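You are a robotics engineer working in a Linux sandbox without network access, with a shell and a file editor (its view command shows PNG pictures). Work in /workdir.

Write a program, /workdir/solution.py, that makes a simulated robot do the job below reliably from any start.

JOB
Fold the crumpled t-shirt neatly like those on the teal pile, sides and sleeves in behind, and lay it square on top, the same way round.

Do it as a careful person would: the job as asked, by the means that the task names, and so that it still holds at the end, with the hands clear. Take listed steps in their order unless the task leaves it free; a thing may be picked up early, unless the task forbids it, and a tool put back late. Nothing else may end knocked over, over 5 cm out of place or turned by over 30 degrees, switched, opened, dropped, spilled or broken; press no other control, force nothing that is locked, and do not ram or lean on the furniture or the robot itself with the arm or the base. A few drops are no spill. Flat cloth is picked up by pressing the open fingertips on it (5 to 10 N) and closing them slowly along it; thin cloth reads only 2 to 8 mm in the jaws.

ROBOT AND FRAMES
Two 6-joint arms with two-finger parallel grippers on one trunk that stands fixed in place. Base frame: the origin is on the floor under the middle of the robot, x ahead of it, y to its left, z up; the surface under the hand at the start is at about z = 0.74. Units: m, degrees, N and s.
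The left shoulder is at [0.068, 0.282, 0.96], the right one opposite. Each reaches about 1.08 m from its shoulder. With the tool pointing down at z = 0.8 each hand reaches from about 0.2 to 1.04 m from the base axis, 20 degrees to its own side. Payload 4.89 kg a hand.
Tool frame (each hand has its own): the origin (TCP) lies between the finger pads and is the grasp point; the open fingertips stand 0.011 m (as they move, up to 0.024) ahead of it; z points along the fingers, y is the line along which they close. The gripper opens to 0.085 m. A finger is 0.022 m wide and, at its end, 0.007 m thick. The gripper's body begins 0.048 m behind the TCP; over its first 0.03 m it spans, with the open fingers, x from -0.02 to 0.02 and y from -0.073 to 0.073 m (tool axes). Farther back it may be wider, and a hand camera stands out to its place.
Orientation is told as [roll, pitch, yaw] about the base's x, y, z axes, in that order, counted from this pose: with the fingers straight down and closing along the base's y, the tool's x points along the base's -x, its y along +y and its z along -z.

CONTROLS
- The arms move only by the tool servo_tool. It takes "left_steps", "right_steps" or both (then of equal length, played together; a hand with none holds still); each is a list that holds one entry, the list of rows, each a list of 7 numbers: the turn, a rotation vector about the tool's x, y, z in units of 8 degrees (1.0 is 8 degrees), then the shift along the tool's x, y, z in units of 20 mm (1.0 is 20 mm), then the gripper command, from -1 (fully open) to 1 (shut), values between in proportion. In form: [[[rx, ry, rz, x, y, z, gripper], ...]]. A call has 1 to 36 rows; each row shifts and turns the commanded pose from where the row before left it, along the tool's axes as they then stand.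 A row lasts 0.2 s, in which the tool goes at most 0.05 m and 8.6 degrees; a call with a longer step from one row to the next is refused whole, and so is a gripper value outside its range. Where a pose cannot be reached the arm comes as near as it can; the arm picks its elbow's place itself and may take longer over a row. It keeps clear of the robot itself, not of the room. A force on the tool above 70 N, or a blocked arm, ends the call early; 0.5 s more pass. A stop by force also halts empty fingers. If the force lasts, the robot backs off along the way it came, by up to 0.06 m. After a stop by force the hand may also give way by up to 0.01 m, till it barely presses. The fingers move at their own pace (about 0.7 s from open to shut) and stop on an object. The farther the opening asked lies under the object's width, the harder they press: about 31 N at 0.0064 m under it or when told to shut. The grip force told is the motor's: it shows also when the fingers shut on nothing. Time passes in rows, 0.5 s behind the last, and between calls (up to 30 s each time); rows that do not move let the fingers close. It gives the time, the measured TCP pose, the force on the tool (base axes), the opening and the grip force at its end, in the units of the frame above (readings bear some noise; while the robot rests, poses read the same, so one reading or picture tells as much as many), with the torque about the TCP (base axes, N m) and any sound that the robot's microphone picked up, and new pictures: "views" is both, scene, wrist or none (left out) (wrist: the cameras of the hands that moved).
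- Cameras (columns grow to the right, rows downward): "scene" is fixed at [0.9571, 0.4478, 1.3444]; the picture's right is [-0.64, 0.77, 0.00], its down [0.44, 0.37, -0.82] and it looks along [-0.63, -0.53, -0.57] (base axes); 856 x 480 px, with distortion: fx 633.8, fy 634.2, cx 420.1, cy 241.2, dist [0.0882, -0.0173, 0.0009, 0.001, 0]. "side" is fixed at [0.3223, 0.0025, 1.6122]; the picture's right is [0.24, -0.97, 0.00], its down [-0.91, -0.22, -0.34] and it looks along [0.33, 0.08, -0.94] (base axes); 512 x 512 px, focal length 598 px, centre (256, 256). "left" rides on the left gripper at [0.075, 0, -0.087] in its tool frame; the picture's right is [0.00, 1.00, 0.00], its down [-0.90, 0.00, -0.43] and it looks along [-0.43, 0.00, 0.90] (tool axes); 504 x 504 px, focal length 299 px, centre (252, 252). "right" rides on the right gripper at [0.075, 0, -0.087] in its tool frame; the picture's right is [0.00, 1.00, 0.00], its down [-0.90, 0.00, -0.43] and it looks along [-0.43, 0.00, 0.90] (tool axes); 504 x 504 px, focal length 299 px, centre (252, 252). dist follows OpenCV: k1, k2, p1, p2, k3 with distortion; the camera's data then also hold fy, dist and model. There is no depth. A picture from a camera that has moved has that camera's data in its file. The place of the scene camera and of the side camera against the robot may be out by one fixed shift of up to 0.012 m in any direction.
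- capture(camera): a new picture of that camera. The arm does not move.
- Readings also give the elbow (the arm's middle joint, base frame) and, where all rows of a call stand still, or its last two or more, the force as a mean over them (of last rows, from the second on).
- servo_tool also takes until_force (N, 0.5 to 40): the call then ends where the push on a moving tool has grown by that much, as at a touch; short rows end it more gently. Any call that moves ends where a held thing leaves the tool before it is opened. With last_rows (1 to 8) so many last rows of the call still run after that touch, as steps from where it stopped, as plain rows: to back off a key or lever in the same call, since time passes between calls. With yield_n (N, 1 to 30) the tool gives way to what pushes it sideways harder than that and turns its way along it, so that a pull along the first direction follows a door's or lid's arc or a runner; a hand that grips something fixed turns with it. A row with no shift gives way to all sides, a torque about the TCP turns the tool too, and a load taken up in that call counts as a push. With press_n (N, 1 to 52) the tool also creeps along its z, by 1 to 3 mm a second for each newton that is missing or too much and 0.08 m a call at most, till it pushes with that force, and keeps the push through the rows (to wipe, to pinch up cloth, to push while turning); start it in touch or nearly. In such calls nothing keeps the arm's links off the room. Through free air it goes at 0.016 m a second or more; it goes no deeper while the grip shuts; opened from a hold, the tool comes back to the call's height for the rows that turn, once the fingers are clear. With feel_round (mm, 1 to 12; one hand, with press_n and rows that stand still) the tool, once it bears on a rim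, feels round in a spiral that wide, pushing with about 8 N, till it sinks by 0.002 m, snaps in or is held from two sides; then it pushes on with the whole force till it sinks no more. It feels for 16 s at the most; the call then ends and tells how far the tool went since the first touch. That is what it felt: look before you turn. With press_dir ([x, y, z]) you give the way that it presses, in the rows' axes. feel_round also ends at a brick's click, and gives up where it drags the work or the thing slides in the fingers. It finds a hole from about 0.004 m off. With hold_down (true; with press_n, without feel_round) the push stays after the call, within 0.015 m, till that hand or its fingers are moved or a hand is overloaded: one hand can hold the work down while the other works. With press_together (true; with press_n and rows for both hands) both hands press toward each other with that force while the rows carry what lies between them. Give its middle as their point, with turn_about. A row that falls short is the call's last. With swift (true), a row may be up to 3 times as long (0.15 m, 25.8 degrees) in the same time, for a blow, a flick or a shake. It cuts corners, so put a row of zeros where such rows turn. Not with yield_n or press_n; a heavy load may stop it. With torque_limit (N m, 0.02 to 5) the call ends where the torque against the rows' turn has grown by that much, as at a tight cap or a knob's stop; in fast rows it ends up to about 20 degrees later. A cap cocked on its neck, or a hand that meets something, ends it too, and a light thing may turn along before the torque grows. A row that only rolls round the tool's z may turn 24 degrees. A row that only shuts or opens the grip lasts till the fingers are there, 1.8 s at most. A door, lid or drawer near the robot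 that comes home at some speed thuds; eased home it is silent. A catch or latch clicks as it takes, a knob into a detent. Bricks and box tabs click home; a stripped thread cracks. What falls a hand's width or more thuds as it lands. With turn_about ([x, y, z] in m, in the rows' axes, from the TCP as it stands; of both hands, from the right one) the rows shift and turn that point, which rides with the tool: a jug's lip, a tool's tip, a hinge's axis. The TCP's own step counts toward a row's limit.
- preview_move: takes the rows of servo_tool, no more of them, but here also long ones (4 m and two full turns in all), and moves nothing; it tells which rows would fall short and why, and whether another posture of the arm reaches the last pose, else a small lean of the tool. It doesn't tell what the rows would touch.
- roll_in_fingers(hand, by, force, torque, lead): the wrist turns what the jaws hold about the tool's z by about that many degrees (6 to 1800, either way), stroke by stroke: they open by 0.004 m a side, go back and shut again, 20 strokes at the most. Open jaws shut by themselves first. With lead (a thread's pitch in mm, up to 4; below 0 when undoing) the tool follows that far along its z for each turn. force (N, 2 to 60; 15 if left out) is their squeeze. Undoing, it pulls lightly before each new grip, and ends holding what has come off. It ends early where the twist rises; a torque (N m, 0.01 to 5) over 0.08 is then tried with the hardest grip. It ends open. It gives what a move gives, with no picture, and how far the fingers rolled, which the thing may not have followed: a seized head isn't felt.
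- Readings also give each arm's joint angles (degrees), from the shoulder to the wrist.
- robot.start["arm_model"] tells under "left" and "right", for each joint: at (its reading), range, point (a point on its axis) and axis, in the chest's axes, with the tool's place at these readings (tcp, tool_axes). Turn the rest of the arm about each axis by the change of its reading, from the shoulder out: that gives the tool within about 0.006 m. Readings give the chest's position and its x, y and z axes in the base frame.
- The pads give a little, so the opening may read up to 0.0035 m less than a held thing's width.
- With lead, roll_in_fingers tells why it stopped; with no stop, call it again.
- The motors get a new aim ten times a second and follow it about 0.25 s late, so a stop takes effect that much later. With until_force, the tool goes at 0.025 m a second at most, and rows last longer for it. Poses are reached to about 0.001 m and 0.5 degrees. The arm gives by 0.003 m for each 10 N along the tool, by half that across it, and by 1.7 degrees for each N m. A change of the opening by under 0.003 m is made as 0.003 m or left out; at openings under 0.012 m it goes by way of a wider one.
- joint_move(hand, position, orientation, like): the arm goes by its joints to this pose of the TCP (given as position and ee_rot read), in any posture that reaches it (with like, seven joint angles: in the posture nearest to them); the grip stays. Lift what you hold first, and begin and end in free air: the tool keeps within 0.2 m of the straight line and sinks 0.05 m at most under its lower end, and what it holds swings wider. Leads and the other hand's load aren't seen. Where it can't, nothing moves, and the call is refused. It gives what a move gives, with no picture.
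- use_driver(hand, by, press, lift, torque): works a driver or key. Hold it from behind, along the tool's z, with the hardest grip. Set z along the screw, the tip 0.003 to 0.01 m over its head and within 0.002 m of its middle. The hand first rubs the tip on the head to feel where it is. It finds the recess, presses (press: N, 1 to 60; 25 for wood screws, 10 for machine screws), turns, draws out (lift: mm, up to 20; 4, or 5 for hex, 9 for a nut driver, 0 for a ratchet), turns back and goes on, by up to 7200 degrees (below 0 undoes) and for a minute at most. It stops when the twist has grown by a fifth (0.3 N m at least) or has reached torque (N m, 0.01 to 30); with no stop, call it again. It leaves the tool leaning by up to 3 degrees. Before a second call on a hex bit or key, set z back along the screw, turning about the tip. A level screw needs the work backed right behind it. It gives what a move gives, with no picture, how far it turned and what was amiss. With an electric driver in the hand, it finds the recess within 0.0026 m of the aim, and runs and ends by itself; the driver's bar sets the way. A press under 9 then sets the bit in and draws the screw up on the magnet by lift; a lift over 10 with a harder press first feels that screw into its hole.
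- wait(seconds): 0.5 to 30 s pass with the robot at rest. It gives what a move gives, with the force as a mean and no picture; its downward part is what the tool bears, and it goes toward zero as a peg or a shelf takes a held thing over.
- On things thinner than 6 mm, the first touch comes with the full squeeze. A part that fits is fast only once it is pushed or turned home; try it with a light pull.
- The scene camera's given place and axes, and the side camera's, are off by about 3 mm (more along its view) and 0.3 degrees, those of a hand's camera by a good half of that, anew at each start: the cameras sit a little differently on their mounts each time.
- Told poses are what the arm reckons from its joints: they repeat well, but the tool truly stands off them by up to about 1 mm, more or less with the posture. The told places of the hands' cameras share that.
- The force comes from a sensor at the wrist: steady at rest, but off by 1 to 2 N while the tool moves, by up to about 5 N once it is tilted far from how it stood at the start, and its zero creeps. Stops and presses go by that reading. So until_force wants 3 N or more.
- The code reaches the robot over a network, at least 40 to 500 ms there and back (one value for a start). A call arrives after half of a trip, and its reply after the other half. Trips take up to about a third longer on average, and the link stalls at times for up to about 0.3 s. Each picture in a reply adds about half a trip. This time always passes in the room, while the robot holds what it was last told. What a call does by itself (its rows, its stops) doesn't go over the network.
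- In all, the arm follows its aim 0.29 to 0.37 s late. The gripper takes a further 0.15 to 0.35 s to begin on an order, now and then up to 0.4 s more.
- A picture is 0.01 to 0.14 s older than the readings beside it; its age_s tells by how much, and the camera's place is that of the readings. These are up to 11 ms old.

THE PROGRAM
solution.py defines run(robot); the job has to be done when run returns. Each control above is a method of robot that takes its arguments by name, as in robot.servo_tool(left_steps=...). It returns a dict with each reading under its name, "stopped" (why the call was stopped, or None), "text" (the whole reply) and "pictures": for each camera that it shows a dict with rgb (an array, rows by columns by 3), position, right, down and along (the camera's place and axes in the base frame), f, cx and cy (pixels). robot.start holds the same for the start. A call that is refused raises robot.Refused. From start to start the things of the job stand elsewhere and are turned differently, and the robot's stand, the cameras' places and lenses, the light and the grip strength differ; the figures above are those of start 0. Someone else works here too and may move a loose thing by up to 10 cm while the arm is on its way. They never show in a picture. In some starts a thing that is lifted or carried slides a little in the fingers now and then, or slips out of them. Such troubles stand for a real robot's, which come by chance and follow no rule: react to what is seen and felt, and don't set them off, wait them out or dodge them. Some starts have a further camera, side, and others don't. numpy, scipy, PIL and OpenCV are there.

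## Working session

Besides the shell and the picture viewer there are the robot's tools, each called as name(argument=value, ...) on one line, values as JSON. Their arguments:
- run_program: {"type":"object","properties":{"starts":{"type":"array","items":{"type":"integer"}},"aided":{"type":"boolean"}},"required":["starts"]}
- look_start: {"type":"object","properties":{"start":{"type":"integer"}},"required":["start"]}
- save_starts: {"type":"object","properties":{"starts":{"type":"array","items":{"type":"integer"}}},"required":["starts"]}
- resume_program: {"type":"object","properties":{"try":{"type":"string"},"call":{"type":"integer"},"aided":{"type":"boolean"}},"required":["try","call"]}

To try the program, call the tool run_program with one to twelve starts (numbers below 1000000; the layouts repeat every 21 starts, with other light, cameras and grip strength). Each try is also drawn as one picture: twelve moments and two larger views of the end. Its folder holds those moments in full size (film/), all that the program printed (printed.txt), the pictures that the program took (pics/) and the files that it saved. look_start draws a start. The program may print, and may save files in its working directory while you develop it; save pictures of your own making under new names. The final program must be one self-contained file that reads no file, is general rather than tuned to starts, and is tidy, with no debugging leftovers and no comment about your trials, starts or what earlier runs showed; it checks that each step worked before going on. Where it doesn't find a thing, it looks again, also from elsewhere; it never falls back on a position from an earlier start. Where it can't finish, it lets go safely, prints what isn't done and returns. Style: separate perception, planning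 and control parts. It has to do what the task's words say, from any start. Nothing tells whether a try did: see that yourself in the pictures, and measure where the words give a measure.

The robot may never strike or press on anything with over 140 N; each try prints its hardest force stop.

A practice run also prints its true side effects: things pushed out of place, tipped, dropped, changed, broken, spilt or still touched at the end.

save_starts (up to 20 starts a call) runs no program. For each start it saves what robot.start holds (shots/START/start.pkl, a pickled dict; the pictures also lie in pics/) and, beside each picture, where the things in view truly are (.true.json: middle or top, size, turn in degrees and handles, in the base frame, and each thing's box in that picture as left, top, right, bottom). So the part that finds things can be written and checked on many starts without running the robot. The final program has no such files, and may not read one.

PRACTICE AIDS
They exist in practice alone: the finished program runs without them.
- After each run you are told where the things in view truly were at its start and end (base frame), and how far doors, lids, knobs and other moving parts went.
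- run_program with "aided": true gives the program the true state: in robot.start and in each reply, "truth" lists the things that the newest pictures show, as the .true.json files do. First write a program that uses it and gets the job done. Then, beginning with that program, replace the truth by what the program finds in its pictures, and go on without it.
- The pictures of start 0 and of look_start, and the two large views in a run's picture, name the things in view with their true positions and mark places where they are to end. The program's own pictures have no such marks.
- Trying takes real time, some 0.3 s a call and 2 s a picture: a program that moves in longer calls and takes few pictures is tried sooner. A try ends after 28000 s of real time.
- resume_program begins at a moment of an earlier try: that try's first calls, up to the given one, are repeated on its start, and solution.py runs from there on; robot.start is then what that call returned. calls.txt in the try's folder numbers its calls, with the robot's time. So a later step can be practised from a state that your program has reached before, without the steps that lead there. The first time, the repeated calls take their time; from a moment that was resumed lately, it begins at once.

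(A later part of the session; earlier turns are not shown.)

```bash
cd /workdir; ls; cat build.sh; wc -l src/*.py; cat src/a_base.py src/b_see.py
```

```text
__pycache__
build.sh
layouts.pkl
pics
runs
shots
solution.py
src
src_v1
src_v2
src_v3
src_v4
src_v5
src_v6
start0
tools
view
#!/bin/bash
cd /workdir; cat src/a_base.py src/b_see.py src/c_plan.py src/d_ctl.py src/e_job.py "$@" > solution.py; python3 -m py_compile solution.py
  140 src/a_base.py
  288 src/b_see.py
  299 src/c_plan.py
  161 src/d_ctl.py
  363 src/e_job.py
   20 src/z_dev.py
 1271 total
"""Unfold a crumpled t-shirt, fold it like those on the pile and lay it on top.

The shirt is shaken out by hanging it from its corners and laid face up. Its sides are tucked in
behind; it is then lifted across its middle and laid on the pile, so that the hem half goes under.
Before every step the hand cameras look at the shirt, and its state decides which step comes next.
Units are metres and degrees; headings are counted from the base's x towards its y.
"""
from contextlib import suppress
from itertools import cycle

import cv2
import numpy as np
from scipy.spatial.transform import Rotation

HANDS = ("left", "right")
SIDE = {"left": 1, "right": -1}
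OTHER = {"left": "right", "right": "left"}
FINGERTIP = 0.025           # ahead of the TCP, with the jaws nearly shut

TABLE_Z = 0.74
PILE_Z = 0.781              # top of the pile
STACK_Z = 0.797             # the edges of a further shirt on it
PILE_HALF = (0.119, 0.105)  # half length and half width of a folded shirt
PILE_PRINT = (-0.007, 0.004)    # the middle of the zigzag, from the middle of a folded shirt

BODY_HALF = 0.174           # half width of the shirt's body
SLEEVE_HALF = 0.255         # half span of its sleeves
HEM_TO_PRINT = 0.355
PRINT_TO_COLLAR = 0.112
LENGTH = HEM_TO_PRINT + PRINT_TO_COLLAR
SIDE_FOLD = 0.094           # the side folds, from the shirt's middle line
SIDE_FOLD_AT_HEM = 0.095
CROSS_FOLD = 0.128          # the cross fold, below the zigzag
SHOULDER = 0.05             # where a side fold is held, above the zigzag

ZIGZAG = [(0, 0.066), (0, 0.036), (-0.018, 0.03), (0.018, 0.0185), (-0.018, 0.007),
          (0.018, -0.004), (-0.018, -0.015), (0.018, -0.026), (0, -0.033), (0, -0.066)]
LETTERING = [(-0.036, 0.067), (-0.036, -0.067), (-0.049, -0.067), (-0.049, 0.067)]


class StepFailed(Exception):
    """A step did not go as planned; the shirt has to be looked at again."""


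# ------------------------------------------------------------------------------------------------
# Geometry
# ------------------------------------------------------------------------------------------------

def unit(heading):
    angle = np.radians(heading)
    return np.stack([np.cos(angle), np.sin(angle)], -1)


def heading_of(vector):
    return np.degrees(np.arctan2(vector[..., 1], vector[..., 0]))


def wrapped(angle, period=360):
    return (angle + period / 2) % period - period / 2


def distance(a, b):
    return np.linalg.norm(np.subtract(a, b), axis=-1)


def box(ahead, left, spacing):
    """A grid of (ahead, left) points that fills a rectangle."""
    steps = [np.linspace(low, high, int(abs(high - low) / spacing) + 2) for low, high in (ahead, left)]
    return np.stack(np.meshgrid(*steps), -1).reshape(-1, 2)


class Frame:
    """A place and a heading on the table. For a shirt, ahead is from the hem to the collar."""

    def __init__(self, origin, heading):
        self.origin = np.asarray(origin, float)
        self.heading = heading
        self.ahead = unit(heading)
        self.left = unit(heading + 90)

    def at(self, ahead, left=0.0):
        return self.origin + ahead * self.ahead + left * self.left

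    def moved(self, ahead, left=0.0):
        return Frame(self.at(ahead, left), self.heading)

    def to_table(self, points):
        return self.origin + np.asarray(points) @ np.stack([self.ahead, self.left])

    def to_local(self, points):
        return (points - self.origin) @ np.stack([self.ahead, self.left]).T


def across(right, left):
    """The frame midway between a right and a left point."""
    return Frame((right + left) / 2, heading_of(left - right) - 90)


def pose(point, z, yaw=0.0, lean=(0.0, 0.0)):
    """A tool pose: x, y, z of the fingertips, yaw, and the fingers' lean (a level vector, in degrees).

    The fingers close across the yaw; the camera is on the side that the yaw points away from.
    """
    point, lean = np.asarray(point, float), np.asarray(lean, float)
    parts = point[..., 0], point[..., 1], z, yaw, lean[..., 0], lean[..., 1]
    return np.stack(np.broadcast_arrays(*parts), -1)


def shifted(start, level=(0.0, 0.0), up=0.0):
    return start + pose(level, up)


DOWNWARD = np.diag([-1.0, 1.0, -1.0])


def tool_axes(poses):
    flat = np.reshape(poses, (-1, 6))
    lean = Rotation.from_rotvec(flat[:, [5, 4, 3]] * [1, -1, 0], degrees=True)
    yaw = Rotation.from_rotvec(flat[:, [5, 4, 3]] * [0, 0, 1], degrees=True)
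    return ((lean * yaw).as_matrix() @ DOWNWARD).reshape(*np.shape(poses)[:-1], 3, 3)


def pose_from_axes(tip, axes, near_yaw):
    lean = unit(heading_of(axes[:2, 2])) * np.degrees(np.arccos(np.clip(-axes[2, 2], -1, 1)))
    upright = DOWNWARD @ tool_axes(pose((0, 0), 0, 0, lean)).T @ axes
    yaw = heading_of(-upright[:2, 0])
    return pose(tip[:2], tip[2], near_yaw + wrapped(yaw - near_yaw), lean)


def pose_from_reading(position, roll_pitch_yaw, near_yaw):
    axes = Rotation.from_euler("xyz", roll_pitch_yaw, degrees=True).as_matrix() @ DOWNWARD
    return pose_from_axes(position + FINGERTIP * axes[:, 2], axes, near_yaw)


def carried(grip, start, goal, z, lean=0.0):
    """A pose taken along from one frame to another, at a new height and leant ahead."""
    turn = goal.heading - start.heading
    axes = tool_axes(pose((0, 0), 0, turn, lean * goal.ahead)) @ DOWNWARD @ tool_axes(grip)
    return pose_from_axes((*goal.to_table(start.to_local(grip[:2])), z), axes, grip[3] + turn)

# ------------------------------------------------------------------------------------------------
# Perception
# ------------------------------------------------------------------------------------------------

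CELL = 0.002
GRID_XS = np.arange(0.1, 1.4, CELL)
GRID_YS = np.arange(-0.8, 1.1, CELL)
GRID = np.stack(np.meshgrid(GRID_XS, GRID_YS, indexing="ij"), -1).astype(np.float32)
FINGERTIP_ROW = 283         # a hand camera sees its own fingers below this row
PRINT_SCORE = 0.75          # least correlation that counts as the whole print
NEAT = 0.025                # how far a neat shirt's size and edges may be from the pile's
STICKING_OUT = 0.015        # how far anything may stick out of a neat shirt
TABLE_COLOUR = (1.06, 1.0, 0.9)     # red, green and blue, in a camera with no colour cast


def disc(radius):
    size = 2 * round(radius / CELL) + 1
    return cv2.getStructuringElement(cv2.MORPH_ELLIPSE, (size, size))


def morphed(mask, operation, radius):
    return cv2.morphologyEx(mask.astype(np.uint8), operation, disc(radius)) > 0


def blobs(mask):
    """The connected parts of a mask, as an image of labels and the area of each label."""
    _, labels, stats, _ = cv2.connectedComponentsWithStats(mask.astype(np.uint8), connectivity=4)
    areas = stats[:, cv2.CC_STAT_AREA] * CELL ** 2
    areas[0] = 0
    return labels, areas


def sample(mask, points):
    index = np.rint((points - GRID[0, 0]) / CELL).astype(int)
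    index = np.clip(index, 0, np.subtract(mask.shape, 1))
    return mask[index[..., 0], index[..., 1]]


def white_balance(picture):
    """The gains that take out a camera's colour cast, from a picture with the table in its middle."""
    pixels = picture["rgb"][190:280, 130:370].reshape(-1, 3) + 1.0
    table = pixels[pixels[:, 0] > 0.5 * np.percentile(pixels[:, 0], 90)]
    return TABLE_COLOUR / np.median(table / table[:, 1:2], axis=0)


class TopView:
    """A hand camera's picture as a map of one level plane, with the cloth and its print marked."""

    def __init__(self, picture, height, jaws_open=True):
        self.eye = np.asarray(picture["position"])
        self.height = height
        rays = np.dstack([GRID, np.full(GRID.shape[:2], height)]) - self.eye
        depth = np.maximum(rays @ picture["along"], 1e-3)
        column = picture["cx"] + picture["f"] * (rays @ picture["right"]) / depth
        row = picture["cy"] + picture["f"] * (rays @ picture["down"]) / depth
        rows, columns = picture["rgb"].shape[:2]
        between_fingers = jaws_open & (abs(column - columns / 2) < 80) & (row < 430)
        self.seen = ((column > 1) & (column < columns - 2) & (row > 1)
                     & ((row < FINGERTIP_ROW) | between_fingers))

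        smooth = cv2.GaussianBlur(picture["rgb"].astype(np.float32), (0, 0), 0.8)
        mapped = cv2.remap(smooth, column.astype(np.float32), row.astype(np.float32), cv2.INTER_LINEAR)
        red, green, blue = np.moveaxis(mapped + 1, -1, 0)
        redness = 2 * red / (green + blue)
        self.blueness = blue / green
        self.lit = self.seen & (green > 25)
        teal = (redness + 1.3 * np.maximum(0, self.blueness - 0.97) < 0.75) & (self.blueness > 0.5) & (green > 8)
        teal = morphed(self.seen & teal, cv2.MORPH_OPEN, CELL)
        labels, areas = blobs(self.seen & ~teal)
        self.cloth = self.seen & (areas[labels] < 0.007)
        inner = morphed(self.cloth, cv2.MORPH_ERODE, 0.006)
        self.ink = (np.clip((redness - 0.58) / 0.35, 0, 1) * inner).astype(np.float32)

    def pile_shadow(self, pile):
        """The cells that the pile covers or hides."""
        corners = pile.to_table(box(*[(-half - 0.012, half + 0.012) for half in PILE_HALF], 1.0))
        scales = [(self.eye[2] - self.height) / (self.eye[2] - z) for z in (TABLE_Z, PILE_Z)]
        points = np.vstack([self.eye[:2] + scale * (corners - self.eye[:2]) for scale in scales])
        hull = cv2.convexHull(np.rint((points - GRID[0, 0]) / CELL)[:, ::-1].astype(np.int32))
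        return cv2.fillConvexPoly(np.zeros(GRID.shape[:2], np.uint8), hull, 1) > 0


def print_template(heading, half=42):
    frame = Frame((0, 0), heading)
    image = np.zeros((2 * half + 1, 2 * half + 1), np.uint8)
    zigzag, lettering = (np.rint(16 * (frame.to_table(shape)[:, ::-1] / CELL + half)).astype(np.int32)
                         for shape in (ZIGZAG, LETTERING))
    cv2.polylines(image, [zigzag], False, 255, 2, cv2.LINE_AA, 4)
    cv2.fillConvexPoly(image, lettering, 200, cv2.LINE_AA, 4)
    return cv2.GaussianBlur(image.astype(np.float32), (0, 0), 1.2)


def find_print(view, region):
    """The frame of the print (at the middle of the zigzag) within a region of a view, or None."""
    ink = view.ink * region
    cells = np.argwhere(ink > 0.5)
    if len(cells) * CELL ** 2 < 0.0006:
        return None
    low, high = cells.min(0), cells.max(0) + 1
    border = 60
    patch = np.pad(ink[low[0]:high[0], low[1]:high[1]], border)
    patch = cv2.GaussianBlur(patch, (0, 0), 1.2) + np.indices(patch.shape).sum(0) % 2 * np.float32(0.05)

    def match(heading):
        template = print_template(heading)
        scores = cv2.matchTemplate(patch.astype(np.float32), template, cv2.TM_CCOEFF_NORMED)
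        _, score, _, (column, row) = cv2.minMaxLoc(scores)
        cell = low - border + (row, column) + len(template) // 2
        return score, heading, *(GRID[0, 0] + cell * CELL)

    coarse = max(map(match, np.arange(-180.0, 180, 5)))[1]
    score, heading, x, y = max(map(match, coarse + np.arange(-4, 4.1, 0.5)))
    return Frame((x, y), heading) if score > PRINT_SCORE else None


def find_pile(picture, near=None, jaws_open=True):
    """The frame of the pile's top, or None. It is a print with a folded shirt's outline round it."""
    view = TopView(picture, PILE_Z - 0.002, jaws_open)
    region = view.seen if near is None else distance(GRID, near.origin) < 0.2
    length, width = PILE_HALF
    inside = box((0.03 - length, length - 0.035), (0.025 - width, width - 0.025), 0.01)
    beyond = box((-length - 0.045, -length - 0.03), (-width, width), 0.01)
    for _ in range(2):
        mark = find_print(view, region)
        if mark is None:
            break
        pile = mark.moved(-PILE_PRINT[0], -PILE_PRINT[1])
        filled = sample(view.cloth | ~view.seen, pile.to_table(inside)).mean()
        if filled > 0.97 and sample(view.cloth, pile.to_table(beyond)).mean() < 0.6:
            return pile
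        region = region & (distance(GRID, mark.origin) > 0.09)
    return None


def stack_fault(picture, pile):
    """What is wrong with a shirt that has been laid on the pile, or None."""
    view = TopView(picture, STACK_Z)
    labels, _ = blobs(morphed(view.cloth, cv2.MORPH_OPEN, CELL))
    mask = view.cloth & (labels == sample(labels, pile.origin))
    mark = find_print(view, mask)
    if mark is None or abs(wrapped(mark.heading - pile.heading)) > 9:
        return "its print does not lie straight on top"
    local = pile.to_local(GRID[mask])
    low, high = local.min(0), local.max(0)
    if abs(high - low - np.multiply(2, PILE_HALF)).max() > NEAT:
        return "its size is not the pile's"
    if max(abs(high - PILE_HALF).max(), abs(low + PILE_HALF).max()) > NEAT:
        return "its edges are not over the pile's"
    if (abs(pile.to_local(mark.origin) - (low + high) / 2 - PILE_PRINT) > (0.028, 0.018)).any():
        return "its collar is not in the middle"
    for axis, way in ((0, -1), (1, -1), (1, 1)):
        alongs = np.arange(low[1 - axis], high[1 - axis], 0.01)
        edge = np.array([np.max(way * local[abs(local[:, 1 - axis] - along) < 0.005, axis], initial=0.0)
                         for along in alongs])
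        straight = np.polyfit(alongs[3:-3], edge[3:-3], 1)
        if np.max(edge - np.polyval(straight, alongs)) > STICKING_OUT:
            return "something sticks out"
        if abs(straight[0]) > 0.2:
            return "it is not square"
    return None


def find_table(picture, inside):
    """The near, far and left bounds of the table, traced from a point on it."""
    view = TopView(picture, TABLE_Z)
    bare = view.seen & ~morphed(view.cloth, cv2.MORPH_DILATE, 0.012)
    tint = np.median(view.blueness[bare & (distance(GRID, inside) < 0.2)])
    off_table = bare & (view.blueness < 0.86 * tint)

    def bound(axis, way, half_band):
        band = abs(GRID[..., 1 - axis] - inside[1 - axis]) < half_band
        seen, off = ((mask & band).sum(1 - axis) for mask in (view.seen, off_table))
        coordinates = (GRID_XS, GRID_YS)[axis]
        ends = coordinates[(way * (coordinates - inside[axis]) > 0) & (off >= 0.6 * seen)]
        return way * np.min(way * ends, initial=np.max(way * coordinates))

    return bound(0, -1, 0.25), bound(0, 1, 0.25), bound(1, 1, 0.1)


class Shirt:
    """The loose shirt as one picture shows it."""

    def __init__(self, picture, pile, table_edge=0.0):
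        self.view = TopView(picture, TABLE_Z + 0.005)
        loose = morphed(self.view.cloth & ~self.view.pile_shadow(pile), cv2.MORPH_OPEN, 0.004)
        labels, areas = blobs(loose)
        self.area = areas.max()
        self.found = self.area > 0.002
        if not self.found:
            return
        self.mask = labels == areas.argmax()
        self.points = GRID[self.mask].astype(float)
        self.middle = self.points.mean(0)
        self.whole = not (morphed(self.mask, cv2.MORPH_DILATE, 0.006) & ~self.view.seen).any()
        self.mark = find_print(self.view, self.mask)
        self.outline = Outline(self, table_edge) if self.mark else None

    def has_moved(self, close_up, point):
        """Whether a close-up shows the cloth round a point otherwise, at any height that it may have."""
        flat = self.outline and self.outline.spread_out
        change = self.view.lit & (distance(GRID, point) < 0.05)
        for rise in [0.0] if flat else [0.0, 0.025, 0.05]:
            view = TopView(close_up, self.view.height + rise, jaws_open=False)
            change &= view.lit & (view.cloth != self.view.cloth)
        return morphed(change, cv2.MORPH_OPEN, 0.007).sum() * CELL ** 2 > 0.0004

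    def cover(self, frame, ahead, left):
        """The share of a rectangle that the shirt covers."""
        return sample(self.mask, frame.to_table(box(ahead, left, 0.004))).mean()

    def tip(self, scores):
        """The corner with the highest score, heading into the cloth."""
        corner = self.points[np.argmax(scores)]
        inward = self.points[distance(self.points, corner) < 0.045].mean(0) - corner
        return Frame(corner, heading_of(inward))

    def near_corners(self, heading):
        """The right and the left corner of the end that lies away from a heading."""
        return [self.points[np.argmax(self.points @ unit(heading + side * 140))] for side in (-1, 1)]

    def hem(self, heading, width=2 * BODY_HALF, tolerance=0.035):
        """The frame of a straight, square-cornered end of about this width, or None."""
        right, left = self.near_corners(heading)
        right, left = self.near_corners(across(right, left).heading)
        frame, half = across(right, left), distance(right, left) / 2
        if abs(2 * half - width) > tolerance:
            return None
        filled = self.cover(frame, (0.012, 0.05), (0.025 - half, half - 0.025))
        beyond = self.cover(frame, (-0.04, -0.018), (-half, half))
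        beside = max(self.cover(frame, (0, 0.05), (side * (half + 0.025), side * (half + 0.04)))
                     for side in (-1, 1))
        return frame if filled > 0.9 and beyond < 0.1 and beside < 0.2 else None


class Outline:
    """The outline of a shirt that lies face up, measured from its print. Its hem may hang off the table."""

    def __init__(self, shirt, table_edge):
        self.mark = shirt.mark.moved(0, -PILE_PRINT[1])
        self.local = self.mark.to_local(shirt.points[shirt.points[:, 0] > table_edge - 0.005])
        self.collar = self.local[abs(self.local[:, 1]) < 0.08, 0].max()
        ends = [self.hem_at(left) for left in (-0.07, 0.0, 0.07)]
        self.length = -np.median(ends)
        self.overhangs = self.mark.at(-self.length)[0] < table_edge + 0.005
        self.aheads = np.arange(min(max(ends) + (0.04 if self.overhangs else 0.015), 0.0), SHOULDER, 0.01)
        bands = [self.local[abs(self.local[:, 0] - ahead) < 0.005, 1] for ahead in self.aheads]
        self.widths = {hand: np.array([np.max(SIDE[hand] * band, initial=0.0) for band in bands])
                       for hand in HANDS}
        narrowest = min(widths.min() for widths in self.widths.values())
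        self.spread_out = (abs(self.collar - PRINT_TO_COLLAR) < 0.02 and self.length > 0.15
                           and (self.overhangs or np.ptp(ends) < 0.035) and narrowest > 0.06)
        self.full_length = self.overhangs or abs(self.length - HEM_TO_PRINT) < 0.025

    def hem_at(self, left):
        """How far ahead of the print the cloth begins, on a line at this distance to the left."""
        return np.min(self.local[abs(self.local[:, 1] - left) < 0.012, 0], initial=0.0)

    def edge(self, side):
        """The straight line that fits a side's edge: its distance from the middle line, by how far ahead."""
        return np.poly1d(np.polyfit(self.aheads, self.widths[side], 1))

    def hem_width(self, side):
        """How far from the middle line a side's edge lies at the hem."""
        return self.widths[side][:4].mean()

    def is_open(self, side):
        """Whether a side reaches out far enough to be tucked in."""
        return self.widths[side].min() > SIDE_FOLD + 0.015

    def is_tucked(self, side):
        """Whether a side ends in a straight fold at the right place, with nothing sticking out."""
        edge = self.edge(side)
        outermost = np.max(SIDE[side] * self.local[:, 1] - edge(self.local[:, 0]))
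        return (abs(edge(0) - SIDE_FOLD) < 0.015 and abs(edge(-self.length) - SIDE_FOLD_AT_HEM) < 0.045
                and outermost < 0.014)

    def is_strip(self):
        """Whether both sides are tucked in and run side by side down to the hem."""
        width = sum(map(self.hem_width, HANDS))
        return all(map(self.is_tucked, HANDS)) and abs(width - 2 * SIDE_FOLD_AT_HEM) < 0.027

    def cross_fold(self):
        """The frame on the middle line of a tucked shirt where it is to be folded across."""
        middle = (self.edge("left") - self.edge("right")) / 2
        heading = self.mark.heading + np.degrees(np.arctan(middle.deriv()(0)))
        return Frame(self.mark.at(-CROSS_FOLD, middle(-CROSS_FOLD)), heading)
```

```bash
cd /workdir; cat src/c_plan.py src/d_ctl.py
```

```text
# ------------------------------------------------------------------------------------------------
# Planning
# ------------------------------------------------------------------------------------------------

ARM_BASE = (0.06, 0.42, 0.96)   # of the left arm; the right one is its mirror image
UPPER_ARM, FOREARM = 0.425, 0.392
UPPER_ARM_ASIDE = 0.138
WRIST_ASIDE = 0.127
WRIST_LINK = 0.1
WRIST_BEHIND_TIP = 0.267
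CAMERA = (0.075, 0.0, -0.112)   # from the fingertips, in the tool's axes
CAMERA_TILT = 25.5
CAMERA_CORNER = (0.1, 0.0, -0.09)
SPARE = 0.012                   # kept in hand at every limit of an arm

HANDY = (0.64, 0.08)            # where both hands work most easily
AIR_LEANS = np.array([(outward, inward) for inward in (0, 12, 24, 36) for outward in range(-42, 73, 6)])
LEAN_COSTS = ((AIR_LEANS / (60, 40)) ** 2).sum(1)
PINCH_LEANS = np.array([0, 8, -8, 16, -16, 24, -24, 30, -30, 38, -38, 45, -45])


class Posture:
    """An arm with its elbow up and its tool at some poses."""

    def __init__(self, hand, poses):
        axes = tool_axes(poses)
        self.base = np.multiply(ARM_BASE, (1, SIDE[hand], 1))
        self.tip = poses[..., :3]
        self.camera = self.tip + axes @ CAMERA_CORNER
        self.linkage = [self.tip + axes @ (0, side * 0.042, -0.075) for side in (-1, 1)]
        self.wrist = self.tip - WRIST_BEHIND_TIP * axes[..., 2]
        self.radius = distance(self.wrist[..., :2], self.base[:2])
        swing = np.degrees(np.arcsin(np.minimum(1, WRIST_ASIDE / self.radius)))
        self.plane = heading_of(self.wrist - self.base) + SIDE[hand] * swing
        self.outward, self.inward = (np.insert(unit(self.plane - SIDE[hand] * turn), 2, 0, -1)
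                                     for turn in (0, 90))
        link = -SIDE[hand] * np.cross(axes[..., 2], self.inward)
        self.knuckle = self.wrist - WRIST_LINK * link / np.linalg.norm(link, axis=-1, keepdims=True)
        self.forearm_end = self.knuckle - WRIST_ASIDE * self.inward
        self.stretch = distance(self.forearm_end, self.base)

    def balls(self):
        """The centres and radii of balls that together hold the arm."""
        cosine = (UPPER_ARM ** 2 + self.stretch ** 2 - FOREARM ** 2) / (2 * UPPER_ARM * self.stretch)
        rise = np.arcsin((self.forearm_end[..., 2] - self.base[2]) / self.stretch)
        slope = (rise + np.arccos(np.clip(cosine, -1, 1)))[..., None]
        elbow = self.base + UPPER_ARM * (np.cos(slope) * self.outward + np.sin(slope) * (0, 0, 1))
        aside = UPPER_ARM_ASIDE * self.inward
        links = [(self.base + aside, elbow + aside, dict.fromkeys((0.3, 0.48, 0.66, 0.84), 0.055)),
                 (elbow + aside, elbow, dict.fromkeys((-0.3, 0.3, 0.9), 0.069)),
                 (elbow, self.forearm_end, dict.fromkeys((0.25, 0.45, 0.65, 0.85), 0.05)),
                 (self.forearm_end, self.knuckle, {-0.1: 0.06, 0.4: 0.06, 0.85: 0.06}),
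                 (self.knuckle, self.wrist, {-0.28: 0.042, 0.5: 0.042}),
                 (self.wrist, self.tip, dict.fromkeys((-0.1, 0.15, 0.35, 0.55, 0.93), 0.044)),
                 (*self.linkage, {0.0: 0.038, 1.0: 0.038}),
                 (self.tip, self.camera, {1.0: 0.03})]
        balls = [(start + share * (end - start), radius)
                 for start, end, radii in links for share, radius in radii.items()]
        return np.stack([centre for centre, _ in balls], -2), np.array([radius for _, radius in balls])

    def clearance(self, other):
        (mine, radii), (theirs, _) = self.balls(), other.balls()
        squares = ((mine ** 2).sum(-1)[..., :, None] + (theirs ** 2).sum(-1)[..., None, :]
                   - 2 * mine @ np.swapaxes(theirs, -1, -2))
        return (np.sqrt(np.maximum(squares, 0)) - radii - radii[:, None]).min((-1, -2))


class Room:
    """The table's bounds and the pile: where cloth may lie and where the hands can go."""

    def __init__(self, near=0.1, far=np.inf, left=np.inf, pile=None):
        self.near, self.far, self.left, self.pile = near, far, left, pile

    def slack(self, hand, poses, other=None):
        """How far poses lie within reach and clear of the robot, the room and the other hand's poses."""
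        arm = Posture(hand, poses)
        margins = [UPPER_ARM + FOREARM - arm.stretch,
                   arm.radius - 0.265,
                   arm.wrist[..., 0] - 0.14,
                   (165 - abs(poses[..., 3] - arm.plane)) / 500,
                   arm.camera[..., 2] - TABLE_Z - 0.012,
                   self.far - 0.07 - np.maximum(arm.tip[..., 0], arm.camera[..., 0] - 0.04),
                   self.left - np.maximum(arm.tip[..., 1] + 0.1, arm.wrist[..., 1] + 0.19)]
        if self.pile is not None:
            margins.append(np.maximum(arm.camera[..., 2] - PILE_Z - 0.005, self.from_pile(arm.camera[..., :2]) - 0.025))
        if other is not None:
            margins.append(arm.clearance(Posture(OTHER[hand], other)) - 0.005)
        return np.min(margins, axis=0)

    def from_pile(self, points):
        """How far points lie outside the pile's outline."""
        return np.max(abs(self.pile.to_local(points)) - PILE_HALF, -1)

    def over_pile(self, poses):
        """Poses raised where the fingers would touch the pile."""
        if self.pile is None:
            return poses
        floor = PILE_Z + 0.012 - 3 * np.maximum(0, self.from_pile(poses[..., :2]) - 0.025)
        return shifted(poses, up=np.maximum(0, floor - poses[..., 2]))

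    def penalty(self, hand, options, other):
        other = None if other is None else other[..., None, :]
        return 1000 * np.maximum(0, SPARE - self.slack(hand, options, other))

    def easiest(self, hand, options, costs, other=None):
        """Of the poses along the last but one axis, the cheapest that is in reach, and its cost."""
        costs = costs + self.penalty(hand, options, other)
        best = costs.argmin(-1)[..., None, None]
        return np.take_along_axis(options, best, -2)[..., 0, :], costs.min(-1)

    @staticmethod
    def leaning(hand, poses):
        """Each pose with each of AIR_LEANS: the fingers point from the arm's base and to the other arm."""
        outward = heading_of(poses[..., :2] - np.multiply(ARM_BASE[:2], (1, SIDE[hand])))
        ways = np.stack([unit(outward), unit(outward - SIDE[hand] * 90)], -2)
        return poses[..., None, :] + pose((0, 0), 0, 0, AIR_LEANS @ ways)

    def in_air(self, hand, poses, other=None):
        """Poses leant as little as brings them within reach, and their costs."""
        return self.easiest(hand, self.leaning(hand, poses), LEAN_COSTS, other)

    def along(self, hand, path, other=None):
        """A path leant as little and as evenly as keeps it within reach. Its first pose stays."""
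        options = self.leaning(hand, path)
        costs = LEAN_COSTS + self.penalty(hand, options, other)
        costs[-1] *= 20
        change = (distance(AIR_LEANS[:, None], AIR_LEANS) / 40) ** 2
        totals = [np.where(LEAN_COSTS == 0, 0, np.inf)]
        for cost in costs[1:]:
            totals.append(cost + (totals[-1] + change).min(1))
        chosen = [totals[-1].argmin()]
        for total in totals[-2::-1]:
            chosen.append((total + change[chosen[-1]]).argmin())
        return options[np.arange(len(path)), chosen[::-1]]

    @staticmethod
    def pinches(point, yaw, top=TABLE_Z):
        """The poses with both fingertips on the cloth at a point, closing about across the yaw, and their costs.

        The tool leans only about its closing line. If the camera would come too low, it is turned round.
        """
        leans = np.tile(np.concatenate([PINCH_LEANS, [38, 45, 38, 45]]), 3)
        turns = np.tile(np.concatenate([0 * PINCH_LEANS, [180, 180, -180, -180]]), 3)
        skews = np.repeat([0, 25, -25], len(leans) // 3)
        yaws = np.asarray(yaw, float)[..., None] + skews
        heights = top + 0.003 + 0.011 * abs(np.sin(np.radians(leans)))
        options = pose(np.asarray(point)[..., None, :], heights, yaws + turns, leans[:, None] * unit(yaws))
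        return options, (leans / 30) ** 2 + abs(turns) / 180 + abs(skews) / 12

    def pinching(self, hand, point, yaw, other=None, top=TABLE_Z):
        """The easiest pose for a pinch, and its cost."""
        return self.easiest(hand, *self.pinches(point, yaw, top), other)

    def pinching_pair(self, targets):
        """The easiest poses for pinching at a frame with each hand."""
        lefts, left_costs = self.pinches(targets["left"].origin, targets["left"].heading)
        rights, right_costs = self.pinches(targets["right"].origin, targets["right"].heading)
        rights, costs = self.easiest("right", np.tile(rights, (len(lefts), 1, 1)), right_costs, lefts)
        best = np.argmin(costs + left_costs + self.penalty("left", lefts, None))
        return {"left": lefts[best], "right": rights[best]}

    def viewpoint(self, hand, target, height, other=None):
        """A pose from which the hand's camera has a target in the clear part of its picture."""
        xs = np.arange(min(target[0], self.far - 0.2) + 0.07, 0.3, -0.02)
        y = SIDE[hand] * np.clip(SIDE[hand] * target[1], -0.05, 0.5)
        y = min(y, self.left - 0.22)
        above = height - CAMERA[2] - TABLE_Z
        ahead = np.degrees(np.arctan2(target[0] - xs + CAMERA[0], above)) - CAMERA_TILT + 15
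        aside = 0.7 * np.degrees(np.arctan2(target[1] - y, above))
        options = pose(np.stack(np.broadcast_arrays(xs, y), -1), height, 0,
                       np.stack(np.broadcast_arrays(ahead, aside), -1))
        return self.easiest(hand, options, 0.01 * np.arange(len(xs)), other)[0]

    def crowding(self, points, drawn_back):
        """How far cloth at these points would stick out over the table's edges or on to the pile."""
        xs, ys = points[..., 0], points[..., 1]
        overlaps = [0.015 - self.from_pile(points), 0.003 - self.from_pile(points - drawn_back),
                    self.near - xs, xs - self.far + 0.03, ys - self.left + 0.03]
        return np.maximum(0, np.max(overlaps, axis=0).max(-1))

    def place(self, headings, footprint, moments, preferred=0.0, draw=0.0):
        """The frame in which cloth fits on the table and the hands reach what they have to, and its cost.

        footprint: (ahead, left) points of the cloth. moments: a weight and, for each hand that takes
        part, (ahead, left, z, yaw); z is None for a pinch. draw: how far the cloth is later drawn back.
        """
        xs = max(self.near, 0.36) + np.arange(0.01, 0.3, 0.01)
        ys = max(self.pile.origin[1], -0.3) + np.arange(0.1, 0.56, 0.01)
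        x, y, heading = (values.ravel() for values in np.meshgrid(xs, ys, headings))
        origins, axes = np.stack([x, y], -1), np.stack([unit(heading), unit(heading + 90)], 1)
        cloth = origins[:, None] + footprint @ axes
        costs = 1000 * self.crowding(cloth, draw * axes[:, :1]) + ((heading - preferred) / 25) ** 2
        costs += 8 * distance(cloth.mean(1), HANDY) ** 2
        for count, (weight, places) in zip(np.geomspace(1200, 30, len(moments)), moments):
            keep = np.argsort(costs)[:int(count)]
            origins, axes, heading, costs = (values[keep] for values in (origins, axes, heading, costs))
            other = None
            for hand, (ahead, left, z, yaw) in places.items():
                points = origins + (ahead, left) @ axes
                other, cost = (self.pinching(hand, points, heading + yaw, other) if z is None
                               else self.in_air(hand, pose(points, z, heading + yaw), other))
                costs += weight * cost
        best = costs.argmin()
        return Frame(origins[best], float(heading[best])), costs[best]

    def run_ahead(self, frame, half_span, z, longest):
        """How far ahead in a frame both hands get, at this height and spacing."""
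        aheads = np.arange(longest, 0.1, -0.01)
        costs = sum(self.in_air(hand, pose(frame.at(aheads[:, None], SIDE[hand] * half_span), z,
                                           frame.heading))[1] for hand in HANDS)
        return aheads[np.argmin(np.maximum(costs, 3.5))]


HEM_INSET = 0.013           # a hem corner is held this far inside the hem
CORNER_HALF = BODY_HALF - 0.02
HEM_HOLD = 0.022            # where a side fold is held, above the hem
SIDE_HOLD = {"right": 0.087, "left": 0.098}     # where a side is held so that it folds at SIDE_FOLD
SHOULDER_HOLD = HEM_TO_PRINT + SHOULDER
LAYING_START = (0.275, 0.2)     # where the shoulder and the hem of a shirt hung by its right side come down
STACK_HALF = 0.06           # half the spacing of the hands on the cross fold
STROKE = 0.03               # how far the opened fingers stroke over the cross fold
LONGEST_DRAW = 0.2
HANG_Z = TABLE_Z + LENGTH - 0.01    # the collar of a shirt held by the hem just touches the table


def shirt_footprint(right, left, sleeve_right, sleeve_left, sleeves_from=0.27):
    return np.vstack([box((0, LENGTH - 0.03), (-right, left), 0.06),
                      box((sleeves_from, 0.39), (-sleeve_right, sleeve_left), 0.06)])


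def abreast(ahead, half_span, z=None):
    return {hand: (ahead, SIDE[hand] * half_span, z, 0) for hand in HANDS}


def in_line(lefts, z=None):
    shoulder, hem = np.broadcast_to(lefts, 2)
    return {"left": (SHOULDER_HOLD, shoulder, z, 0), "right": (HEM_HOLD, hem, z, 0)}


def plan_trail(room):
    """Where the shirt is drawn out by one corner; its far end lies at the frame's origin."""
    held = (0.52, 0, 0.77, 0)
    moments = [(1, {"left": held, "right": (0.06, -0.08, None, 30)}),
               (0.5, {"left": held, "right": (0.0, 0.03, 0.85, 0)}),
               (1, {"left": (-0.03, 0, 1.33, 0)})]
    return room.place(np.arange(10, 81, 10), box((-0.02, 0.5), (-0.13, 0.11), 0.06), moments, preferred=40)[0]


def plan_spread(room):
    """The frame of the hem for spreading the shirt out."""
    footprint = shirt_footprint(BODY_HALF + 0.01, BODY_HALF + 0.01, SLEEVE_HALF - 0.01, SLEEVE_HALF, 0.2)
    moments = [(1, abreast(0.0, CORNER_HALF)), (1, abreast(0.06, CORNER_HALF)), (1, in_line(-SIDE_FOLD)),
               (1, abreast(0.22, 0.24, 0.77)), (0.5, abreast(0.3, 0.14, HANG_Z)),
               (0.02, abreast(LENGTH + 0.02, 0.14, HANG_Z))]
    return room.place(np.arange(-20, 21, 5), footprint - (0.01, 0), moments)[0]


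def plan_folding(room, preferred):
    """The frame of the hem for the shirt with its right side tucked in."""
    footprint = shirt_footprint(SIDE_FOLD + 0.015, BODY_HALF - 0.03, SIDE_FOLD + 0.015, BODY_HALF + 0.03)
    plans = []
    for draw in (0.0, 0.09, 0.18):
        middle = HEM_TO_PRINT - CROSS_FOLD - draw
        moments = [(2, {hand: (middle, 0.015 + SIDE[hand] * STACK_HALF, None, -SIDE[hand] * 90) for hand in HANDS}),
                   (1, in_line(SIDE_FOLD + 0.01)), (1, in_line(-SIDE_FOLD - 0.01, 0.76)),
                   (1, in_line(LAYING_START, 1.1)), (0.5, in_line(-0.07, 0.91))]
        hem, cost = room.place(np.arange(15, 51, 5), footprint - (0.005, 0), moments, preferred, draw)
        plans.append((cost + 4 * draw, draw, hem))
    return min(plans)[-1]


def cross_fold_holds(fold):
    return {hand: Frame(fold.at(0, SIDE[hand] * STACK_HALF), fold.heading - SIDE[hand] * 90) for hand in HANDS}


def plan_drawing(room, fold):
    """How far the shirt has to be drawn back till the right hand reaches its cross fold nearly upright."""
    ways = np.arange(0, LONGEST_DRAW, 0.01)
    holds = fold.at(-ways[:, None], -STACK_HALF)
    costs = room.pinching("right", holds, np.full(len(ways), fold.heading + 90))[1]
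    return ways[np.argmin(np.maximum(costs, 0.1))]


def plan_laying(room, grips, fold):
    """Paths that lay a shirt held at its cross fold on the pile, the best first.

    The hands lean back towards the end, as far as there is room, to bring the fold down flat.
    """
    plans = []
    for lean in (40, 30, 20, 10, 0):
        stations = [(0.13, 0.24, 0), (0.126, 0.205, 0.2 * lean), (-0.06, 0.04, 0.9 * lean), (-0.09, 0.02, lean)]
        paths = {hand: [carried(grip, fold, room.pile.moved(ahead), PILE_Z + z, tilt) for ahead, z, tilt in stations]
                 for hand, grip in grips.items()}
        ends = {hand: shifted(path[-1], -STROKE * room.pile.ahead) for hand, path in paths.items()}
        right, right_cost = room.in_air("right", ends["right"], ends["left"])
        _, left_cost = room.in_air("left", ends["left"], right)
        plans.append((min(right_cost, 30) + left_cost - lean / 200, paths))
    return [paths for _, paths in sorted(plans, key=lambda plan: plan[0])]

# ------------------------------------------------------------------------------------------------
# Control
# ------------------------------------------------------------------------------------------------

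JAWS_OPEN = 0.085
PINCH_GAP = 0.04
PINCH_PRESS = 6             # N
STRETCH_FORCE = 3           # N
MAX_ROWS = 36
ROW_TURN = 7.5              # degrees in a row
FAST, STEADY, SLOW = 0.048, 0.036, 0.022    # metres in a row
PARKED = {hand: pose((0.48, SIDE[hand] * 0.36), 1.1) for hand in HANDS}


class Arms:
    """Moves the two hands together along paths of poses, and pinches and releases cloth."""

    def __init__(self, robot, room):
        self.robot, self.room = robot, room
        self.reply = robot.start
        self.yaw = {hand: self.reply[f"{hand}_ee_rot"][2] for hand in HANDS}
        self.gap = {hand: 0.0 if self.reply[f"{hand}_finger_gap"] < 0.012 else JAWS_OPEN for hand in HANDS}

    def at(self, hand):
        return pose_from_reading(self.reply[f"{hand}_position"], self.reply[f"{hand}_ee_rot"], self.yaw[hand])

    def spacing(self):
        return distance(*(self.at(hand)[:3] for hand in HANDS))

    def steps(self, poses, gaps):
        """The servo's arguments for these poses and jaw gaps, one of each for every row and hand."""
        steps = {}
        for hand, path in poses.items():
            path = np.vstack([self.at(hand), path])
            axes = tool_axes(path)
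            back = axes[:-1].transpose(0, 2, 1)
            turns = Rotation.from_matrix(back @ axes[1:]).as_rotvec(degrees=True)
            shifts = np.einsum("nij,nj->ni", back, np.diff(path[:, :3] - FINGERTIP * axes[..., 2], axis=0))
            grips = 1 - 2 * np.broadcast_to(gaps[hand], len(turns)) / JAWS_OPEN
            steps[f"{hand}_steps"] = [np.column_stack([turns / 8, shifts / 0.02, grips]).tolist()]
        return steps

    def servo(self, poses, gaps, **options):
        try:
            self.reply = self.robot.servo_tool(**self.steps(poses, gaps), **options)
        except self.robot.Refused as refusal:
            raise StepFailed(f"a move was refused: {refusal}") from refusal
        for hand, path in poses.items():
            self.yaw[hand], self.gap[hand] = path[-1][3], np.ravel(gaps[hand])[-1]

    def rows(self, paths, speed, exact):
        """Poses for each row through the waypoints, which the hands pass at the same moments."""
        waypoints = np.stack([np.vstack([self.at(hand), path]) for hand, path in paths.items()], 1)
        counts = (distance(waypoints[1:, :, :3], waypoints[:-1, :, :3]).max(1) / 0.04).astype(int) + 1
        legs = [np.linspace(start, goal, count + 1)[1:] for start, goal, count in zip(waypoints, waypoints[1:], counts)]
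        knots = dict(zip(paths, np.swapaxes(np.concatenate([waypoints[:1], *legs]), 0, 1)))
        if not exact:
            wanted = {hand: np.vstack([path[0], self.room.over_pile(path[1:])]) for hand, path in knots.items()}
            for hand in sorted(wanted, reverse=True) * len(wanted):
                knots[hand] = self.room.along(hand, wanted[hand], knots.get(OTHER[hand], self.at(OTHER[hand])))

        knots = np.stack(list(knots.values()), 1)
        turn = distance(knots[1:, :, 3:], knots[:-1, :, 3:])
        travel = distance(knots[1:, :, :3], knots[:-1, :, :3]) + FINGERTIP * np.radians(turn)
        effort = np.cumsum([0, *np.maximum(travel / speed, turn / ROW_TURN).max(1) + 1e-6])
        stops = effort[np.cumsum([0, *counts])]
        moments = np.concatenate([np.linspace(start, goal, int(goal - start) + 2)[1:]
                                  for start, goal in zip(stops, stops[1:])])
        rows = np.apply_along_axis(lambda values: np.interp(moments, effort, values), 0, knots)
        return dict(zip(paths, np.swapaxes(rows, 0, 1)))

    def reaches(self, paths):
        """Whether the robot's own preview finds a short move within reach."""
        rows = {hand: path[-MAX_ROWS:] for hand, path in self.rows(paths, FAST, exact=False).items()}
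        try:
            return "fall short" not in self.robot.preview_move(**self.steps(rows, self.gap))["text"]
        except self.robot.Refused:
            return False

    def move(self, paths, speed=FAST, gap=None, look=False, exact=False):
        """Go through waypoints. A repeated waypoint is a pause of one row.

        Unless the move is exact, the tools lean as their reach demands and rise over the pile.
        """
        rows = self.rows(paths, speed, exact)
        gaps = {hand: self.gap[hand] if gap is None else gap for hand in rows}
        if look:
            rows = {hand: np.vstack([path, path[-1]]) for hand, path in rows.items()}
        total = len(next(iter(rows.values())))
        for first in range(0, total, MAX_ROWS):
            part = {hand: path[first:first + MAX_ROWS] for hand, path in rows.items()}
            self.servo(part, gaps, **({"views": "wrist"} if look and first + MAX_ROWS >= total else {}))
            self.check_holds()
            if self.reply["stopped"]:
                raise StepFailed(self.reply["stopped"])
            for hand, path in part.items():
                if distance(self.at(hand)[:3], path[-1, :3]) > 0.02:
                    raise StepFailed(f"the {hand} hand fell short")

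    def holds(self, hand, thickness=0.001):
        return self.gap[hand] == 0 and self.reply[f"{hand}_finger_gap"] > thickness

    def check_holds(self):
        empty = [hand for hand in HANDS if self.gap[hand] == 0 and not self.holds(hand)]
        self.gap.update(dict.fromkeys(empty, PINCH_GAP))
        if empty:
            raise StepFailed(f"the {empty[0]} hand holds no cloth")

    def press(self, gaps, hands, force):
        """Press the fingertips down on the cloth while the jaws go through these gaps."""
        here = {hand: self.at(hand) for hand in hands}
        down = -np.mean([tool_axes(here[hand])[2] for hand in hands], axis=0)
        self.servo({hand: [here[hand]] * len(gaps) for hand in hands}, dict.fromkeys(hands, gaps),
                   press_n=force, press_dir=(down / np.linalg.norm(down)).tolist())

    def pinch(self, grips, gap):
        """From above the poses, set the open fingertips on the cloth and close them along it."""
        self.move({hand: [shifted(grip, up=0.012), grip] for hand, grip in grips.items()}, gap=gap, exact=True)
        self.press(gap * np.array([1, 1, 0.75, 0.5, 0.25, 0]), list(grips), PINCH_PRESS)
        self.check_holds()

    def unpinch(self, hands, gap):
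        """Open the jaws along the table, which smooths the pinched ridge out again, and rise."""
        self.press(gap * np.array([0, 0, 0.3, 0.6, 0.8, 1]), hands, PINCH_PRESS / 2)
        self.move({hand: shifted(self.at(hand), up=0.08) for hand in hands})

    def release(self, hands, gap=0.035, sweep=(0.0, 0.0), lift=0.006):
        """Open the jaws, stroke the ridge over by a sweep that lifts a little, and rise."""
        paths = {}
        for hand in hands:
            here = self.at(hand)
            paths[hand] = [here] * 4 + [shifted(here, sweep, lift), shifted(here, sweep, 0.07)]
        self.move(paths, gap=gap)

    def stretch(self, limit):
        """Draw one hand away from the other till the cloth between them is taut; gives their spacing."""
        travel = np.arange(0.005, max(limit - self.spacing(), 0.006), 0.005)[:MAX_ROWS]
        paths = {hand: shifted(self.at(hand), travel[:, None] * unit(heading_of(self.at(hand) - self.at(other))))
                 for hand, other in OTHER.items()}
        hand = max(("right", "left"),
                   key=lambda hand: min(0.02, self.room.slack(hand, paths[hand], self.at(OTHER[hand])).min()))
        self.servo({hand: paths[hand]}, {hand: 0.0}, until_force=STRETCH_FORCE)
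        self.check_holds()
        return self.spacing()

    def let_go(self):
        """Lower what is still held, open both hands, lift them clear and park them."""
        here = {hand: self.at(hand) for hand in HANDS}
        low = {hand: pose(at[:2], min(at[2], PILE_Z + 0.03), at[3]) if self.holds(hand) else at
               for hand, at in here.items()}
        with suppress(StepFailed):
            self.move(low)
        here = {hand: self.at(hand) for hand in HANDS}
        with suppress(StepFailed):
            self.move({hand: [at] * 5 + [shifted(at, up=max(0.0, 0.9 - at[2]))] for hand, at in here.items()},
                      gap=PINCH_GAP)
        for hand in ("left", "right", "left"):
            with suppress(StepFailed):
                self.move({hand: PARKED[hand]}, gap=PINCH_GAP)
```

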